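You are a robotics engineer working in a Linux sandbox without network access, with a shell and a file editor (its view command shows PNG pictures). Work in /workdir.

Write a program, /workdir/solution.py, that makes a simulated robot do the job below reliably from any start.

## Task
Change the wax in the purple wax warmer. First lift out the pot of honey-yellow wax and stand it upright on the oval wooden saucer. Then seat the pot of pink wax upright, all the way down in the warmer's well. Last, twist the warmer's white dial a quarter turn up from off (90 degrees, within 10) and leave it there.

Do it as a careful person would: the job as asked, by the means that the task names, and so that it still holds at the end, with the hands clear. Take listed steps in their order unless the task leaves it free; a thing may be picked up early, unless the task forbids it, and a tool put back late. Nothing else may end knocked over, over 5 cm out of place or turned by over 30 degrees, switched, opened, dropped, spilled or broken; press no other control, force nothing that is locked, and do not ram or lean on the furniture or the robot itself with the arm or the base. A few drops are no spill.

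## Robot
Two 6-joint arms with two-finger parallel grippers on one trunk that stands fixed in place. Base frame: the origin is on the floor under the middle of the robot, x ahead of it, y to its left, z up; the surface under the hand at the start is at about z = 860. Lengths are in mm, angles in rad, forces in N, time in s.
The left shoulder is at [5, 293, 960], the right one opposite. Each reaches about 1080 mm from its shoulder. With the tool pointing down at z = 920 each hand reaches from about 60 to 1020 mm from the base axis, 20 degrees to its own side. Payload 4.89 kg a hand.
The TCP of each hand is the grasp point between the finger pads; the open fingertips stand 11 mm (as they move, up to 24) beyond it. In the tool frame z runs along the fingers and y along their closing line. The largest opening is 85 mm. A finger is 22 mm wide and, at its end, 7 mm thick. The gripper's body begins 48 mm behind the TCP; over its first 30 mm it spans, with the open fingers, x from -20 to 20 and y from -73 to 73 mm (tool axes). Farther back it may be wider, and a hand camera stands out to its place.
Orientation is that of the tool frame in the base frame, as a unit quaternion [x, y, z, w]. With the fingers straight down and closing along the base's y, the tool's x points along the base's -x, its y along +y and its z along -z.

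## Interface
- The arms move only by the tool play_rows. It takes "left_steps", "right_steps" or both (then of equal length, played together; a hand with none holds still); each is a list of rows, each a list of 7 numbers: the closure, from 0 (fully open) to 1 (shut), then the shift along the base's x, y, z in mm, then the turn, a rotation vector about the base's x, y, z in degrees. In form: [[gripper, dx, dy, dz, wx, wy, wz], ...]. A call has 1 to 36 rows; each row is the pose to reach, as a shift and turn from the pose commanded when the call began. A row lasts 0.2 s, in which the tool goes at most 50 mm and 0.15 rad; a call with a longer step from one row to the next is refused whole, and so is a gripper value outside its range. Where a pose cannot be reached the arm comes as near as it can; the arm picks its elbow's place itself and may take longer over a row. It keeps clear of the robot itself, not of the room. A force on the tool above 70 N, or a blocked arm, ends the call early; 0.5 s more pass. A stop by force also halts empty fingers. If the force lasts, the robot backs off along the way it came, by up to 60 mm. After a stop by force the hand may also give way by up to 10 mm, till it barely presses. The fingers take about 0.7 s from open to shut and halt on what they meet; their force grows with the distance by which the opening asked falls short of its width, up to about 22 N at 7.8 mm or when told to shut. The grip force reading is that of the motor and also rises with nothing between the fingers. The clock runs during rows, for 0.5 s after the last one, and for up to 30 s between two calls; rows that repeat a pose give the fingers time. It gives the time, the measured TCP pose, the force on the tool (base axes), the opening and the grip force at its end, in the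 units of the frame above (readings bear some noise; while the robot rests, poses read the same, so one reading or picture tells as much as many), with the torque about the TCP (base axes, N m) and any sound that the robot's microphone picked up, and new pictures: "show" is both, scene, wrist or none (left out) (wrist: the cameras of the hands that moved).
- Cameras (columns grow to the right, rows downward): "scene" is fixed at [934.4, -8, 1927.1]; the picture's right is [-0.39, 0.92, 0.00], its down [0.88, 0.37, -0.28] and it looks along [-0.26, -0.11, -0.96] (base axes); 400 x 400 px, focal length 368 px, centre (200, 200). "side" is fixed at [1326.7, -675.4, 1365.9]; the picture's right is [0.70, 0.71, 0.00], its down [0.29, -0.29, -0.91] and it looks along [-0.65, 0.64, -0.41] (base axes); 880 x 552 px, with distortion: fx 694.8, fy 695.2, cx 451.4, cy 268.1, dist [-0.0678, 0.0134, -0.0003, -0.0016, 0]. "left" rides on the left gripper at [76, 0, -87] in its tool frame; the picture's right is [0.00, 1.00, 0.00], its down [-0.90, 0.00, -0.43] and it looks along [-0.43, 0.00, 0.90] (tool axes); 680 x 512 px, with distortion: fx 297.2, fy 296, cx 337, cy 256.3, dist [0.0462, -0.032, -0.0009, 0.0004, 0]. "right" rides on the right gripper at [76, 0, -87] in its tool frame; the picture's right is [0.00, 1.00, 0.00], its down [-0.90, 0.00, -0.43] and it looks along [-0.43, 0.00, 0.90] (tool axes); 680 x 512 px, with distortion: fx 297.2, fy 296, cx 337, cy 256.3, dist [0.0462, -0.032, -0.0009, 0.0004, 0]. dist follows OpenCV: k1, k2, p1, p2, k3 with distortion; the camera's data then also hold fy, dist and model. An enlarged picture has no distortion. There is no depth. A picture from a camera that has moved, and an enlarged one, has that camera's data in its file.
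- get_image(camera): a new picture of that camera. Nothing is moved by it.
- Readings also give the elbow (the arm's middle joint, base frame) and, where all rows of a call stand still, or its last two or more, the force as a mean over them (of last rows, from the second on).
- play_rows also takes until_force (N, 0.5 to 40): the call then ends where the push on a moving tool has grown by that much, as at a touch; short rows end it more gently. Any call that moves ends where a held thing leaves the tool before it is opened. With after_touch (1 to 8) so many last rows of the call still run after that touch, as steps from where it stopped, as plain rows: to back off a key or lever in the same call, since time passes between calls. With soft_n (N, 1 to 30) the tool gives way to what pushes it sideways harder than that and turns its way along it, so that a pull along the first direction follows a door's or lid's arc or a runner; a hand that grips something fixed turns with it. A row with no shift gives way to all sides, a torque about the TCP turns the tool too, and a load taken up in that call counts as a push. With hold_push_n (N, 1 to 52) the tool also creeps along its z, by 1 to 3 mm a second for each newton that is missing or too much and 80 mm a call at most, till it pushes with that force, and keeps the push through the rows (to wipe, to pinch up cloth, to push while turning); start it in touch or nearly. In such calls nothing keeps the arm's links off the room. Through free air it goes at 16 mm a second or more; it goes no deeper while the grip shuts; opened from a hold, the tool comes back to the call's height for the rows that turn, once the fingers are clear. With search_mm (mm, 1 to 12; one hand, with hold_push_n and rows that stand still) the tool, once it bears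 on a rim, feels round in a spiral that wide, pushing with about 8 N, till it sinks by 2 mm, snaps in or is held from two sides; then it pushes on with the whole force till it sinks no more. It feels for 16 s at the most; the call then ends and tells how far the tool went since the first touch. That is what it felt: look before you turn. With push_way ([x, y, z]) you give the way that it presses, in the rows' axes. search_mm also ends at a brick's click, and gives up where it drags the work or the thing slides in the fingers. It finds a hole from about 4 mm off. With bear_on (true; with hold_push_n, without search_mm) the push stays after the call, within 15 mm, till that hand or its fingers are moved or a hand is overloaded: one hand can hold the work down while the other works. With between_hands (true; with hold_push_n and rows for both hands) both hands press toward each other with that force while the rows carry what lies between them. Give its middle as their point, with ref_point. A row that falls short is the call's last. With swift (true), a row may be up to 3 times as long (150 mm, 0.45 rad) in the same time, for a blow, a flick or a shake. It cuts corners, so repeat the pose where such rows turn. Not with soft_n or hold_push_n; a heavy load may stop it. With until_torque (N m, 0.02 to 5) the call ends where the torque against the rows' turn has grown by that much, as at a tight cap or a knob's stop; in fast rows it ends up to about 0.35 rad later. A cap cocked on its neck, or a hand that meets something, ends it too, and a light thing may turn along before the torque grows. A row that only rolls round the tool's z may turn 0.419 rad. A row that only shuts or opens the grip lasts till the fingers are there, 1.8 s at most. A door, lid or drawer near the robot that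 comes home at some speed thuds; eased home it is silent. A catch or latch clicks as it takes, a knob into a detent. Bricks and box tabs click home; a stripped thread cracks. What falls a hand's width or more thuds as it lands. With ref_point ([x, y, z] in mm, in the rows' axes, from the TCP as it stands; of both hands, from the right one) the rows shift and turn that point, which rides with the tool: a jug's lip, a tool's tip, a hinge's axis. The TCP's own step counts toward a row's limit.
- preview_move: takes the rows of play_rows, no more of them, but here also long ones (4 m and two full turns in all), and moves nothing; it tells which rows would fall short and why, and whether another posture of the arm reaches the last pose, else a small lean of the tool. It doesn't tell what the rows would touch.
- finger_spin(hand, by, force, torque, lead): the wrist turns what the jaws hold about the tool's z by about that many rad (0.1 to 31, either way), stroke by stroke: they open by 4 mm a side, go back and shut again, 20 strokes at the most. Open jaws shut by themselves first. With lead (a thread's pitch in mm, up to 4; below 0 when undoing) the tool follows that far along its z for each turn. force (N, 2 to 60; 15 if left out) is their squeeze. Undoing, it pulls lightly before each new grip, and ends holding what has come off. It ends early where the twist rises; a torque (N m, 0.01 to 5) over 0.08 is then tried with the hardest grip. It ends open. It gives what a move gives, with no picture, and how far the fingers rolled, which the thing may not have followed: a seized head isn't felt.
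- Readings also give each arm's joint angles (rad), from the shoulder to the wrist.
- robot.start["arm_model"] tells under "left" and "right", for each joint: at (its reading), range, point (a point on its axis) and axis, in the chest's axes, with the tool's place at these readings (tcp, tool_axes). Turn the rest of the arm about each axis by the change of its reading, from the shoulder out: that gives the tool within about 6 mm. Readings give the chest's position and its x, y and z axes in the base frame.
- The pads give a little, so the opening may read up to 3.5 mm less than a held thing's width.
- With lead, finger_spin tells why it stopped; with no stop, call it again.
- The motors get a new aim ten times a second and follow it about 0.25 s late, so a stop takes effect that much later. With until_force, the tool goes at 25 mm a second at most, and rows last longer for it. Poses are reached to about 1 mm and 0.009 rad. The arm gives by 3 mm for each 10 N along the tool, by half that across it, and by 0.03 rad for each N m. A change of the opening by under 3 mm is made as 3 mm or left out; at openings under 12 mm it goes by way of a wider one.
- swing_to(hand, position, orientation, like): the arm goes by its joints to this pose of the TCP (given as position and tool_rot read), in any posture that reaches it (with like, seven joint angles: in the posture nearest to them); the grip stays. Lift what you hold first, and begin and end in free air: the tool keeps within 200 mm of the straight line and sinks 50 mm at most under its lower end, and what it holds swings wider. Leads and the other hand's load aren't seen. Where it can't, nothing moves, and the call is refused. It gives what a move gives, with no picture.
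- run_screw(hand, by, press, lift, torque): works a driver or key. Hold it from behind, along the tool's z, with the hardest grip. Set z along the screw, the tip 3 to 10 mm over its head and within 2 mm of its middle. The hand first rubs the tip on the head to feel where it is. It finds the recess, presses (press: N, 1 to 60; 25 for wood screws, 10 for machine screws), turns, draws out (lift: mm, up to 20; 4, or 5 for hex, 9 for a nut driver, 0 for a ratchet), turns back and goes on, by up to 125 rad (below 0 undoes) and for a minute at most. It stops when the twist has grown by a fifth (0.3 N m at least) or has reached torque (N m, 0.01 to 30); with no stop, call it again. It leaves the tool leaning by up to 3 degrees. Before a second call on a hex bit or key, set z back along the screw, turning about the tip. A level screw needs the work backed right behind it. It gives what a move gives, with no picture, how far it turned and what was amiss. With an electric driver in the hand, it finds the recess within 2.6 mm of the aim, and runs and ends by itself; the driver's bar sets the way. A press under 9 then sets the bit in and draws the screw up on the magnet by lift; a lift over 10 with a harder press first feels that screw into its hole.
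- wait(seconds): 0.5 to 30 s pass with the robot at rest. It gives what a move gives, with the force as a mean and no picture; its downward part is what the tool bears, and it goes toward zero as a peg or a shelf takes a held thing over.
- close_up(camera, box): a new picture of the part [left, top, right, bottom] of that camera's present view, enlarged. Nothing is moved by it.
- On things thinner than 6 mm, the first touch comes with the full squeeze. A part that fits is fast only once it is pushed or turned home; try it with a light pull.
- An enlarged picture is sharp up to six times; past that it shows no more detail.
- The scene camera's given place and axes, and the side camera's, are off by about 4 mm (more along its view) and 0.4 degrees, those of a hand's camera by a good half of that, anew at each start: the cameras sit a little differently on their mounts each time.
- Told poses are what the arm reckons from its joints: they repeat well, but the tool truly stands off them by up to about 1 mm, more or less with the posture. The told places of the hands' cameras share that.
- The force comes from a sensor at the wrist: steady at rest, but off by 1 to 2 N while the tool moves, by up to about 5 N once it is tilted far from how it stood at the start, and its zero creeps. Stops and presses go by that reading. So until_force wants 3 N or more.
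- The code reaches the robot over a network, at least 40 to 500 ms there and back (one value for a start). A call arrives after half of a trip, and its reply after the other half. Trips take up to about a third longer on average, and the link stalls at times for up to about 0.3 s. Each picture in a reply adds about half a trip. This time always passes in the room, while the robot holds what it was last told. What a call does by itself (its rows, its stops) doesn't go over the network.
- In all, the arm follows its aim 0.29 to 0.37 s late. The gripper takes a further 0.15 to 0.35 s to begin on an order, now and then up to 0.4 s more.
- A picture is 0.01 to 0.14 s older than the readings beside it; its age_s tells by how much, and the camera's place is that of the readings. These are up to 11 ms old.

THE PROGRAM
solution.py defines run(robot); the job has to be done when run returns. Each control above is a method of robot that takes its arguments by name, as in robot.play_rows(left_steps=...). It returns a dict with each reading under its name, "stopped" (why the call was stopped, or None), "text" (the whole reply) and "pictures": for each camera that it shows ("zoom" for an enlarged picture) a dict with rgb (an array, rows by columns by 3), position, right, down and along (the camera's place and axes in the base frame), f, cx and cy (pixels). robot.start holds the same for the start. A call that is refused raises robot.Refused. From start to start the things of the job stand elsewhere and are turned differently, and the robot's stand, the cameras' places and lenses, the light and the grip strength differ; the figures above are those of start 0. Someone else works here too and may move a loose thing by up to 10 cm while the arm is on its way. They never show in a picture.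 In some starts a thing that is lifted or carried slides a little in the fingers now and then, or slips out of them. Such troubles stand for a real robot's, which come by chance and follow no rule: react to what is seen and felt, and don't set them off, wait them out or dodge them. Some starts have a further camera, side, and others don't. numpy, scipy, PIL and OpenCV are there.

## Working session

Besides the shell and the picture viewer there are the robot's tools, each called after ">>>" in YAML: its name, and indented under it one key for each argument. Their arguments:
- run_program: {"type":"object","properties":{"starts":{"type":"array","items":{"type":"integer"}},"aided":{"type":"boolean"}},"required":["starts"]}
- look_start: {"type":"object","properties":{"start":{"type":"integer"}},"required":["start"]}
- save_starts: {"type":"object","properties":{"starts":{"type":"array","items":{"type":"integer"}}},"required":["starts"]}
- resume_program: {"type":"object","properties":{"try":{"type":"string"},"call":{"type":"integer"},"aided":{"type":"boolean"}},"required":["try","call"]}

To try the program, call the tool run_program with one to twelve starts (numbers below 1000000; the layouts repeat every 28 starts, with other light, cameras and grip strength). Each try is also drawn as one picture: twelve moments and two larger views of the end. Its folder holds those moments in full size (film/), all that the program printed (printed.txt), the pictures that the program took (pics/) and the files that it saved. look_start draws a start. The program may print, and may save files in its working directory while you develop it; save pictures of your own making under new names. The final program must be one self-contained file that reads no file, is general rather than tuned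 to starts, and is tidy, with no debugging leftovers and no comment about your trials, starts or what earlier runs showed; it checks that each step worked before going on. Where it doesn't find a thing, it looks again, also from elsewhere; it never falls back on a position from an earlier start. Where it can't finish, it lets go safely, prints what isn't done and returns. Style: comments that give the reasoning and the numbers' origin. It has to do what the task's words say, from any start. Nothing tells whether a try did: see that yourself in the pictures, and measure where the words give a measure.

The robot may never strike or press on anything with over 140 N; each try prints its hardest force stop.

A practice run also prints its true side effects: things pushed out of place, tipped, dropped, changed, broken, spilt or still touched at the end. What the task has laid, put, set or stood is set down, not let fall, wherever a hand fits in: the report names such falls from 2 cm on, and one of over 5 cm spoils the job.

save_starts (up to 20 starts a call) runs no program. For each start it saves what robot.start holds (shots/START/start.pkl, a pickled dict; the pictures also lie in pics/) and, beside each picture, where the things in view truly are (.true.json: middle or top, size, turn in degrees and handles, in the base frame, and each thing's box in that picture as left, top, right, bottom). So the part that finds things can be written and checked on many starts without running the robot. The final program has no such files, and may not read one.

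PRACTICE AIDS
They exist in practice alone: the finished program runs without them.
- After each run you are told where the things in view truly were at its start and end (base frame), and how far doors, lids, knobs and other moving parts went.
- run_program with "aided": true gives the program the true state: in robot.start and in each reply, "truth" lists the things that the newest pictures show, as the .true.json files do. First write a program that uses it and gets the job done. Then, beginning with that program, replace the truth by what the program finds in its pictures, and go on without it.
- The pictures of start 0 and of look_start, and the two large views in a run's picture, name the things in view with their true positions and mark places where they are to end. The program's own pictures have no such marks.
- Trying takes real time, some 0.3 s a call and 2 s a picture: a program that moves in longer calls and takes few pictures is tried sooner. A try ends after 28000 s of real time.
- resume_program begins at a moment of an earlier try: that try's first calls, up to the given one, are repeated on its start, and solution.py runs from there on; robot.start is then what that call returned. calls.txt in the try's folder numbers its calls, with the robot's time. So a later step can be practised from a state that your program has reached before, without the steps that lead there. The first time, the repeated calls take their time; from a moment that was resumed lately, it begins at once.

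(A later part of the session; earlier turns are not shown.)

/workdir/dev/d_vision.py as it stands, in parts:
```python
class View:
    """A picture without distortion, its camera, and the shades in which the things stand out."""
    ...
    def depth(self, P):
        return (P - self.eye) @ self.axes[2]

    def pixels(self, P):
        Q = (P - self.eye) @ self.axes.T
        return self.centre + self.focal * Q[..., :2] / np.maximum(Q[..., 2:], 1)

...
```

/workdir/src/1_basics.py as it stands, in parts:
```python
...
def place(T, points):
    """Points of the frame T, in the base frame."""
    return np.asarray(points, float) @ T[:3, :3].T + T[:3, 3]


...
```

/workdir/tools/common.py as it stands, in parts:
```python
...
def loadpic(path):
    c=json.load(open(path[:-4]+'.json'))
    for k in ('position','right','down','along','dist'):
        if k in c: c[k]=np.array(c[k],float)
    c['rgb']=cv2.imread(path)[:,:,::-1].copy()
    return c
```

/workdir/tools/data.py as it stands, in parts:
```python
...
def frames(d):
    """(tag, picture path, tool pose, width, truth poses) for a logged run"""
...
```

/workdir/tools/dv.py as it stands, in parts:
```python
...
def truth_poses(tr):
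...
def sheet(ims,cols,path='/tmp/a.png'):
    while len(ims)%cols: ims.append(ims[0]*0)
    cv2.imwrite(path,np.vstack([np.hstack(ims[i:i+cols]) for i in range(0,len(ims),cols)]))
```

```bash
cd /workdir; cat dev/x_job2.py; cat tools/dv.py tools/data.py tools/common.py tools/tp.py tools/m.py
```

```text
class Hand:
    def __init__(self, robot, side):
        self.robot, self.side = robot, side
        self.opening = 85.0
        self.note(robot.start)

    def note(self, reply):
        self.reply = reply
        self.T = tool_pose(reply, self.side)
        self.width = reply[self.side + '_width']
        self.force = np.array(reply[self.side + '_force'])
        return reply['stopped']

    def play(self, poses, **options):
        rows = [[1 - self.opening / 85, *(T[:3, 3] - self.T[:3, 3]),
                 *Rotation.from_matrix(T[:3, :3] @ self.T[:3, :3].T).as_rotvec(degrees=True)] for T in poses]
        stopped = self.note(self.robot.play_rows(**{self.side + '_steps': np.round(rows, 3).tolist()}, **options))
        r=self.reply
        print('  t %.1f n%d pos %s err %.1f %.3f w %.1f F %s %s' % (r['time_s'], len(rows), self.T[:3,3], *gap(self.T, poses[-1]), self.width, self.force, r['stopped'] or ''))
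        extra=[l for l in r['text'].split('\n') if not l.startswith(('left','right','time_s','chest','stopped'))]
        if extra: print('   EXTRA', extra)
        return stopped

    def follow(self, way, step=35.0, turn_step=0.12, **options):
        way = [self.T, *way]
        gaps = np.array([gap(A, B) for A, B in zip(way, way[1:])])
        clock = np.r_[0, np.cumsum(np.maximum(gaps[:, 0] / step, gaps[:, 1] / turn_step) + 1e-6)]
        count = int(np.ceil(clock[-1])) + 2
        pace = np.minimum(np.minimum(np.arange(1, count + 1), np.arange(count, 0, -1)) / 3, 1)
        ticks = np.interp(np.cumsum(pace) / pace.sum() * clock[-1], clock, np.arange(len(way)))
        rows = [between(way[k], way[k + 1], [tick - k])[0] for tick in ticks for k in [min(int(tick), len(way) - 2)]]
        for part in np.array_split(np.array(rows), np.ceil(len(rows) / 35)):
            stopped = self.play(part, **options)
            if stopped:
                return stopped

    def grip(self, opening):
        self.opening = opening
        return self.play([self.T] * 3)


def run(robot):
    NAMES={'honey wax pot':'honey','rose wax pot':'pink','soap saucer':'saucer','wax warmer':'warmer'}
    tr={t['name']:t for t in robot.start['truth']}
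    f=lambda n,z:standing(*tr[n]['centre'][:2],z,rad(tr[n]['yaw']))
    th=dict(warmer=f('honey wax pot',860),honey=f('honey wax pot',894),pink=f('rose wax pot',860),saucer=f('soap saucer',860))
    side,other=('left','right') if th['warmer'][1,3]>200 else ('right','left')
    b,r,_=Arm(robot.start,other).posture(tool_pose(robot.start,other)[None],85)
    room=Room(th,Arm(robot.start,side),(b[0][r>=10],r[r>=10]))
    h=Hand(robot,side)
    import json
    log=[]; last={}
    def absorb(tag,r):
        log.append(dict(tag=tag,truth=r['truth'],T=h.T.tolist(),w=h.width))
        json.dump(log,open('log.json','w'))
        o=tag
        for t in r['truth']:
            n=NAMES.get(t['name'])
            if n:
                key=(t['centre'],t['yaw'],t['tilt'])
                if last.get(n)!=key: o+=' %s %s y%.0f t%.0f'%(n,*key)
                last[n]=key
                if n=='warmer': th[n]=shifted(standing(*t['centre'][:2],860,rad(t['yaw'])),4.6*heading(rad(t['yaw']+90)))
                else: th[n]=standing(*t['centre'][:2],860 if n=='saucer' else t['centre'][2]-54.5,rad(t['yaw']))
            if t['name']=='wax warmer dial': o+=' dial %s'%t['now']
        print(o)
    def look(tag): absorb(tag,robot.get_image(camera=side))
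    def zoom(tag,P,half):
        c=robot.start['pictures']['scene']; d=P-c['position']
        z=d@c['along']; u=c['cx']+c['f']*(d@c['right'])/z; v=c['cy']+c['f']*(d@c['down'])/z
        k=int(half*c['f']/z); u=int(np.clip(u,k,400-k)); v=int(np.clip(v,k,400-k))
        absorb(tag,robot.close_up(camera='scene',box=[u-k,v-k,u+k,v+k]))
    for n in ('warmer','pink','saucer'): zoom('zoom '+n,th[n][:3,3]+50*UP,130)
    def travel(T):
        m,way=route(room,h.T,T,h.opening); print('route',round(m)); h.follow(way[1:])
    for name,base,lift in (('honey','saucer',9),('pink','warmer',34)):
        goal=lambda: th[base][:3,3]+lift*UP
        for k in range(3):
            was=th[name].copy()
            m,style,spin=plan_transfer(room,name,goal()); print('plan',round(m),np.degrees(style[:2]).round(),style[2],round(np.degrees(spin)))
            travel(viewpoint(bail_grasp(th[name],*style))); look(name+' view')
            if gap(was,th[name])[0]<15: break
            print('EVENT moved',name)
        h.opening=BAIL_OPENING
        G=bail_grasp(th[name],*style); was=th[name].copy()
        h.follow([backed(G,60)]); look(name+' pre')
        if gap(was,th[name])[0]>5: print('EVENT moved late',name); return
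        h.follow([G],step=6,until_force=5); h.grip(0); look(name+' shut')
        load=np.linalg.inv(h.T)@th[name]
        def held(tag):
            look(name+' '+tag)
            now=np.linalg.inv(h.T)@th[name]
            d=(np.linalg.inv(load)@now)[:3,3]
            if np.linalg.norm(d)>3.5 or h.width<3: print('EVENT slid',tag,d.round(1),'tool',(now-load)[:3,3].round(1),h.width)
            if h.width<3:
                robot.wait(seconds=1); look('lost'); absorb('lost',robot.get_image(camera='scene')); return False
            return True
        h.follow([shifted(h.T,12*UP)],step=6)
        if not held('up'): return
        h.follow([shifted(h.T,(CARRY_FOOT-th[name][2,3])*UP)],step=20)
        if not held('lifted'): return
        over=turned(h.T,UP,spin,h.T[:3,3]); over=raised_to(shifted(over,goal()-(over@load)[:3,3]),h.T[2,3])
        home=th[name]; th[name]=shifted(home,-1000*UP); room.carried=name
        m,corners=carry_way(room,h.T,over,load); th[name]=home
        was=th[base].copy()
        h.follow(corners[1:],step=25)
        if not held('over'): return
        if gap(was,th[base])[0]>5: print('EVENT moved',base)
        if name=='honey':
            h.follow([shifted(h.T,np.r_[(goal()-th[name][:3,3])[:2],0])])
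            h.follow([shifted(h.T,goal()-th[name][:3,3]+22*UP)],step=20)
        else:
            h.follow([shifted(h.T,goal()-th[name][:3,3]+80*UP)],step=10)
        if not held('low'): return
        h.follow([shifted(h.T,np.r_[(goal()-th[name][:3,3])[:2],0])],step=10)
        h.follow([shifted(h.T,goal()-th[name][:3,3]-8*UP)],step=3.5,until_force=4)
        if not held('down'): return
        h.grip(BAIL_OPENING); D=h.T.copy()
        h.follow([backed(D,60)],step=15); h.follow([viewpoint(D)]); look(name+' released')
    for k in range(2):
        m,lean,roll=plan_stroke(room,rad(45)); print('stroke',round(m),np.degrees([lean,roll]).round())
        h.opening=DIAL_OPENING
        G=dial_grasp(th['warmer'],lean,roll)
        if k==0: travel(backed(G,90)); look('dial far')
        h.follow([backed(G,35)]); look('dial pre')
        G=dial_grasp(th['warmer'],lean,roll)
        h.follow([G],step=5,until_force=4); h.grip(0); look('dial shut')
        c=place(th['warmer'],[0,0,DIAL_H])
        h.follow([turned(h.T,th['warmer'][:3,1],rad(a),c) for a in np.arange(5,46,5)],turn_step=0.07); look('dial turned')
        h.grip(DIAL_OPENING); h.follow([backed(h.T,35)],step=10); look('dial open')
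    h.follow([backed(h.T,100)]); look('end')
import sys; sys.path.insert(0,'/workdir/tools')
from common import *
from data import *
import os
for part in os.environ.get('PARTS','a_geometry b_arm d_vision').split():
    exec(compile(open(f'/workdir/dev/{part}.py').read(),part,'exec'))
def truth_poses(tr):
    o={}
    for n,k in NAMES.items():
        t=tr.get(n)
        if not t: continue
        if k=='warmer': o[k]=shifted(standing(*t['centre'][:2],860,rad(t['yaw'])),5*heading(rad(t['yaw']+90)))
        else: o[k]=standing(*t['centre'][:2],860 if k=='saucer' else t['foot_top_z'][0],rad(t['yaw']))
    t=tr.get('wax warmer well')
    if t: o['warmer']=standing(*t['top'][:2],860,rad(t['yaw']))
    return o
def draw(view,edgesets,scale=3,box=None):
    im=cv2.resize(np.clip(view.rgb,0,255).astype(np.uint8)[:,:,::-1],None,fx=scale,fy=scale,interpolation=cv2.INTER_CUBIC)
    allp=[]
    for edges in edgesets:
        for part,(shade,P,n) in edges.items():
            for p,m in zip((view.pixels(P)+.5)*scale-.5,n):
                cv2.circle(im,(int(round(p[0])),int(round(p[1]))),1,(0,255,0),-1); allp.append(p)
                cv2.line(im,tuple(np.round(p).astype(int)),tuple(np.round(p+4*m).astype(int)),(0,0,255),1)
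    if box and allp:
        allp=np.array(allp); c=(allp.min(0)+allp.max(0))/2; h=max((allp.max(0)-allp.min(0)).max()/2+20,60)
        M=np.array([[box/2/h,0,box/2-c[0]*box/2/h],[0,box/2/h,box/2-c[1]*box/2/h]])
        im=cv2.warpAffine(im,M,(box,box),flags=cv2.INTER_AREA)
    return im
def sheet(ims,cols,path='/tmp/a.png'):
    while len(ims)%cols: ims.append(ims[0]*0)
    cv2.imwrite(path,np.vstack([np.hstack(ims[i:i+cols]) for i in range(0,len(ims),cols)]))
import json,glob,os,numpy as np
from common import loadpic
NAMES={'honey wax pot':'honey','rose wax pot':'pink','soap saucer':'saucer','wax warmer':'warmer'}
def frames(d):
    """(tag, picture path, tool pose, width, truth poses) for a logged run"""
    log=json.load(open(d+'/log.json'))
    pics=[p for p in sorted(glob.glob(d+'/pics/*.png')) if not os.path.basename(p).startswith('000')]
    known={}; out=[]
    for e in log[::-1]:
        for t in e['truth']: known[t['name']]=t
    for e,p in zip(log,pics):
        for t in e['truth']:
            known[t['name']]=t
        out.append(dict(tag=e['tag'],path=p,T=np.array(e['T']),w=e['w'],truth=dict(known),seen={t['name'] for t in e['truth']}))
    return out
import pickle, json, glob, numpy as np
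def load(s):
    d=pickle.load(open(f'/workdir/shots/{s}/start.pkl','rb'))
    T={}
    for f in glob.glob(f'/workdir/shots/{s}/pics/*.true.json'):
        for t in json.load(open(f))['things']:
            T.setdefault(t['name'],t)
    return d,T
import cv2
def proj(c,P):
    P=np.asarray(P,float); d=P-np.asarray(c['position'])
    z=d@np.asarray(c['along']); x=d@np.asarray(c['right'])/z; y=d@np.asarray(c['down'])/z
    if 'dist' in c:
        k1,k2,p1,p2,k3=c['dist']; r=x*x+y*y; g=1+k1*r+k2*r*r+k3*r**3
        x,y=x*g+2*p1*x*y+p2*(r+2*x*x), y*g+p1*(r+2*y*y)+2*p2*x*y
    return np.stack([c['cx']+c['f']*x,c['cy']+c.get('fy',c['f'])*y],-1)
def room(T):
    o=np.array(T['honey wax pot']['centre']); o[2]=0
    a=np.radians(T['honey wax pot']['yaw'])
    R=np.array([[np.cos(a),-np.sin(a),0],[np.sin(a),np.cos(a),0],[0,0,1]])
    return o,R
def loadpic(path):
    c=json.load(open(path[:-4]+'.json'))
    for k in ('position','right','down','along','dist'):
        if k in c: c[k]=np.array(c[k],float)
    c['rgb']=cv2.imread(path)[:,:,::-1].copy()
    return c
import sys,time; sys.path.insert(0,'/workdir/tools')
from common import load
for p in ('1_basics','3_room','4_plan'): exec(compile(open(f'/workdir/src/{p}.py').read(),p,'exec'))
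def tool_pose(reply, side):
    T = np.eye(4); T[:3, :3] = Rotation.from_quat(reply[side + '_tool_rot']).as_matrix(); T[:3, 3] = reply[side + '_position']; return T
def truth_things(T):
    f=lambda n,z:standing(*T[n]['centre'][:2],z,rad(T[n]['yaw']))
    return dict(warmer=f('honey wax pot',860),honey=f('honey wax pot',894),pink=f('rose wax pot',860),saucer=f('soap saucer',860))
def make_room(s):
    d,T=load(s); th=truth_things(T); side,other=('left','right') if s%28==10 else ('right','left')
    return Room(th,Arm(d,side),Arm(d,other),tool_pose(d,other)),tool_pose(d,side)
if __name__=='__main__':
  tiles=[]
  for s in range(28):
    room,cur=make_room(s); th=room.things; t0=time.time(); out='%2d'%s
    im=np.full((300,400,3),255,np.uint8); inv=np.linalg.inv(room.frame); px=lambda P:np.round((place(inv,P)[...,:2]*[1,-1]+[560,140])*0.42).astype(np.int32)
    for k,b in FITTINGS.items():
        if k not in('wall','shelf'): cv2.polylines(im,[px(place(room.frame,block(*b)[[0,2,6,4]]))],True,(120,120,120))
    cv2.line(im,(0,int(690*.42)),(400,int(690*.42)),(0,0,0)); cv2.putText(im,str(s),(5,280),0,.7,(0,0,0))
    for n,r,c in(('warmer',73,(160,0,120)),('pink',49,(150,100,255)),('saucer',55,(60,170,220))): cv2.polylines(im,[px(place(th[n],ring(r,0)))],True,c,2)
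    for name,base in (('honey','saucer'),('pink','warmer')):
        seat=th[base][:3,3]+SEATS[base]*UP
        st,way=plan_transfer(room,name,seat); G=bail_grasp(th[name],st); L=np.linalg.inv(G)@th[name]
        m=min(room.margin(approach(G),17,name).min(),room.without(name).margin(np.array(way)@np.linalg.inv(L),0).min())
        op=85 if name=='honey' else 17; r=plan_travel(room,cur,viewpoint(G),op); rm=room.margin(r,op).min()
        D=raised_to(way[-1],seat[2]); m=min(m,room.without(name).margin(approach(D@np.linalg.inv(L)),17).min())
        spin=np.degrees(gap(way[0],way[-1])[1]); dep=place(L,BAR)[2]
        out+=' | m%3.0f p%2.0f xz%5.2f bar%4.1f spin%4.0f rt%3.0f/%2d'%(m,np.degrees(st.pitch),G[2,0],dep,spin,rm,len(r))
        for T in way: cv2.circle(im,px(T[:3,3]).tolist(),2,(0,160,0) if T[2,3]<900 else (255,0,0) if T[2,3]<940 else (0,0,255),-1)
        cur=viewpoint(D@np.linalg.inv(L)); th[name]=D
    lean,roll,a=plan_stroke(room,rad(90)); G=dial_grasp(th['warmer'],lean,roll)
    m=room.margin([dial_grasp(th['warmer'],lean,roll+k*a) for k in(0,.25,.5,.75,1)],46,'dial').min()
    r=plan_travel(room,cur,backed(G,60),46)
    print(out,'| m%3.0f lean%3.0f roll%4.0f a%3.0f rt%3.0f/%d %.1fs'%(m,*np.degrees([lean,roll,a]),room.margin(r,46).min(),len(r),time.time()-t0)); tiles.append(im)
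  tiles+=[tiles[0]*0]*2
  cv2.imwrite('/tmp/a.png',np.vstack([np.hstack(tiles[i:i+5]) for i in range(0,30,5)]))
import sys,cv2,numpy as np,glob,os
# usage: m.py dir cols scale id...
d,cols,sc=sys.argv[1],int(sys.argv[2]),float(sys.argv[3])
ims=[]
for i in sys.argv[4:]:
    f=glob.glob(f'{d}/pics/{int(i):03d}_*.png')[0] if i.isdigit() else i
    im=cv2.imread(f); k=min(680/im.shape[1],512/im.shape[0])*sc
    im=cv2.resize(im,None,fx=k,fy=k,interpolation=cv2.INTER_AREA)
    o=np.zeros((int(512*sc)+1,int(680*sc)+1,3),np.uint8); o[:im.shape[0],:im.shape[1]]=im
    cv2.putText(o,os.path.basename(f)[:-4],(5,18),0,0.6,(0,0,255),2); ims.append(o)
while len(ims)%cols: ims.append(ims[0]*0)
cv2.imwrite('/tmp/a.png',np.vstack([np.hstack(ims[i:i+cols]) for i in range(0,len(ims),cols)]))
```

```bash
cd /workdir; ls runs runs/005_start1 runs/005_start1/pics | head -100; cat shots/0/pics/000_scene.true.json | head -c 2500
```

```text
runs:
003_start8
004_start0
005_start1
005_start10
005_start11
005_start2
005_start22
005_start3
005_start5
005_start7
006_start11
006_start22

runs/005_start1:
calls.txt
film
film.png
log.json
pics
printed.txt
solution.py

runs/005_start1/pics:
000_left.json
000_left.png
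000_right.json
000_right.png
000_scene.json
000_scene.png
000_side.json
000_side.png
001_zoom.json
001_zoom.png
002_zoom.json
002_zoom.png
003_zoom.json
003_zoom.png
005_right.json
005_right.png
008_right.json
008_right.png
012_right.json
012_right.png
014_right.json
014_right.png
016_right.json
016_right.png
019_right.json
019_right.png
022_right.json
022_right.png
026_right.json
026_right.png
031_right.json
031_right.png
033_right.json
033_right.png
036_right.json
036_right.png
040_right.json
040_right.png
042_right.json
042_right.png
044_right.json
044_right.png
047_right.json
047_right.png
049_right.json
049_right.png
053_right.json
053_right.png
058_right.json
058_right.png
061_right.json
061_right.png
063_right.json
063_right.png
067_right.json
067_right.png
069_right.json
069_right.png
073_right.json
073_right.png
075_right.json
075_right.png
079_right.json
079_right.png
082_right.json
082_right.png
085_right.json
085_right.png
088_right.json
088_right.png
{"time_s": 0.0, "things": [{"name": "honey wax pot", "centre": [1032.0, -113.0, 948.0], "size": [103.0, 98.0, 109.0], "yaw": -45.0, "tilt": 0, "foot_top_z": [894.0, 1003.0], "box": [124, 309, 166, 351]}, {"name": "soap saucer", "centre": [535.0, -203.0, 864.0], "size": [134.0, 94.0, 9.0], "yaw": -60.0, "tilt": 0, "foot_top_z": [860.0, 869.0], "box": [169, 144, 212, 173]}, {"name": "rose wax pot", "centre": [824.0, -316.0, 915.0], "size": [103.0, 98.0, 109.0], "yaw": 71.0, "tilt": 0, "foot_top_z": [860.0, 969.0], "box": [93, 207, 133, 246]}, {"name": "wax warmer dial", "centre": [966.0, -180.0, 898.0], "handles": [[965.0, -181.0, 898.0]], "moves": "turns", "axis": [0.71, 0.71, 0.0], "pivot": [973.0, -173.0, 898.0], "now": 0.0, "shut_open": [0.0, 180.0], "box": [131, 289, 141, 298]}, {"name": "skin care fridge door",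 "centre": [620.0, 138.0, 991.0], "handles": [[644.0, 57.0, 990.0]], "moves": "turns", "axis": [0.0, 0.0, -1.0], "pivot": [543.0, 201.0, 860.0], "now": 0.0, "shut_open": [0.0, 110.0], "box": [255, 184, 349, 241]}, {"name": "clay mask jar cap", "centre": [601.0, -7.0, 902.0], "size": [57.0, 56.0, 13.0], "yaw": -45.0, "tilt": 0, "foot_top_z": [895.0, 908.0], "box": [234, 188, 254, 208]}, {"name": "jade face stone", "centre": [535.0, 61.0, 864.0], "size": [81.0, 56.0, 8.0], "yaw": -30.0, "tilt": 0, "foot_top_z": [860.0, 868.0], "box": [260, 178, 285, 200]}, {"name": "skin care fridge", "centre": [704.0, 223.0, 995.0], "size": [200.0, 210.0, 270.0], "yaw": -45.0, "tilt": 0, "foot_top_z": [860.0, 1130.0], "box": [259, 190, 388, 295]}, {"name": "clay mask jar", "centre": [601.0, -7.0, 882.0], "size": [56.0, 56.0, 45.0], "yaw": -45.0, "tilt": 0, "foot_top_z": [860.0, 905.0], "box": [233, 198, 251, 210]}, {"name": "jewellery chest bottom drawer", "centre": [779.0, 298.0, 1285.0], "handles": [[727.0, 246.0, 1293.0]], "moves": "slides", "axis": [-0.71, -0.71, 0.0], "now": 0.0, "shut_open": [0.0, 90.0], "box": [348, 249, 395, 275]}, {"name": "jewellery chest middle drawer", "centre": [779.0, 298.0, 1327.0], "handles": [[727.0, 246.0, 1335.0]], "moves": "slides", "axis": [-0.71, -0.71, 0.0], "now": 0.0, "shut_open": [0.0, 90.0], "box": [357, 245, 400, 273]}, {"name": "facial steamer nozzle", "centre": [821.0, -13.0, 1044.0], "handles": [[820.0, -14.0, 1046.0]], "moves": "turns", "axis": [0.71, -0.71, 0.0], "pivot": [849.0, 14.0, 1012.0], "now": 0.2, "shut_open": [-25.0, 20.0], "box": [202, 248, 225, 276]}, {"name": "jewellery chest", "centre": [781.0, 301.0,
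```

View /workdir/start0/pics/000_side.png

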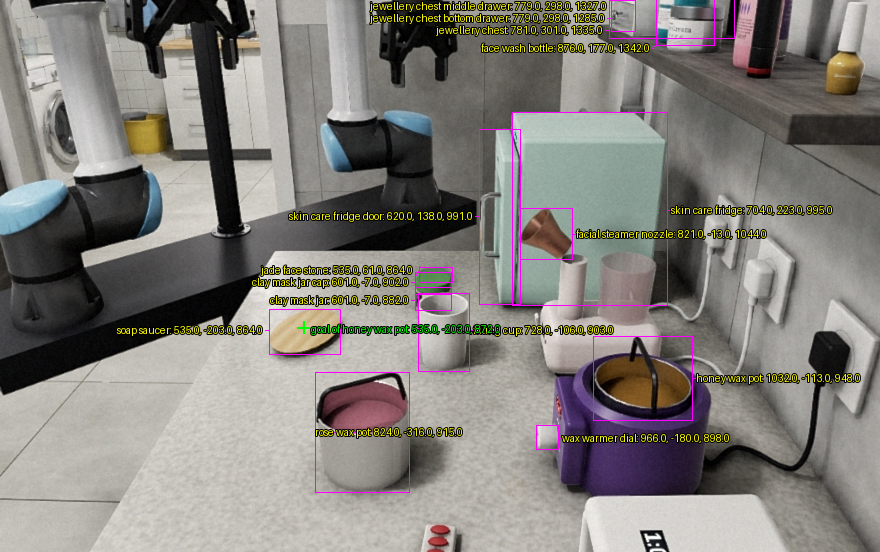

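```bash
cd /workdir; cat > /tmp/t1.py <<'E'
exec(open('/workdir/tools/dv.py').read())
ims=[]
for d in ['005_start1','005_start10','005_start3']:
    for f in frames('runs/'+d):
        if f['tag'].startswith('dial') or f['tag']=='end':
            c=loadpic(f['path']); v=View(c); th=truth_poses(f['truth'])
            u=v.pixels(place(th['warmer'],[0,-103.5,38]))
            k=v.focal[0]/v.depth(place(th['warmer'],[0,-103.5,38]))*45
            M=np.array([[110/k,0,110-u[0]*110/k],[0,110/k,110-u[1]*110/k]])
            im=cv2.warpAffine(np.clip(v.rgb,0,255).astype(np.uint8)[:,:,::-1],M,(220,220),flags=cv2.INTER_CUBIC)
            cv2.putText(im,f['tag']+' %.0f'%f['truth']['wax warmer dial']['now'],(3,14),0,.5,(0,255,0),1)
            ims.append(im)
sheet(ims,5)
E
python /tmp/t1.py
```

```text
(no output)
```

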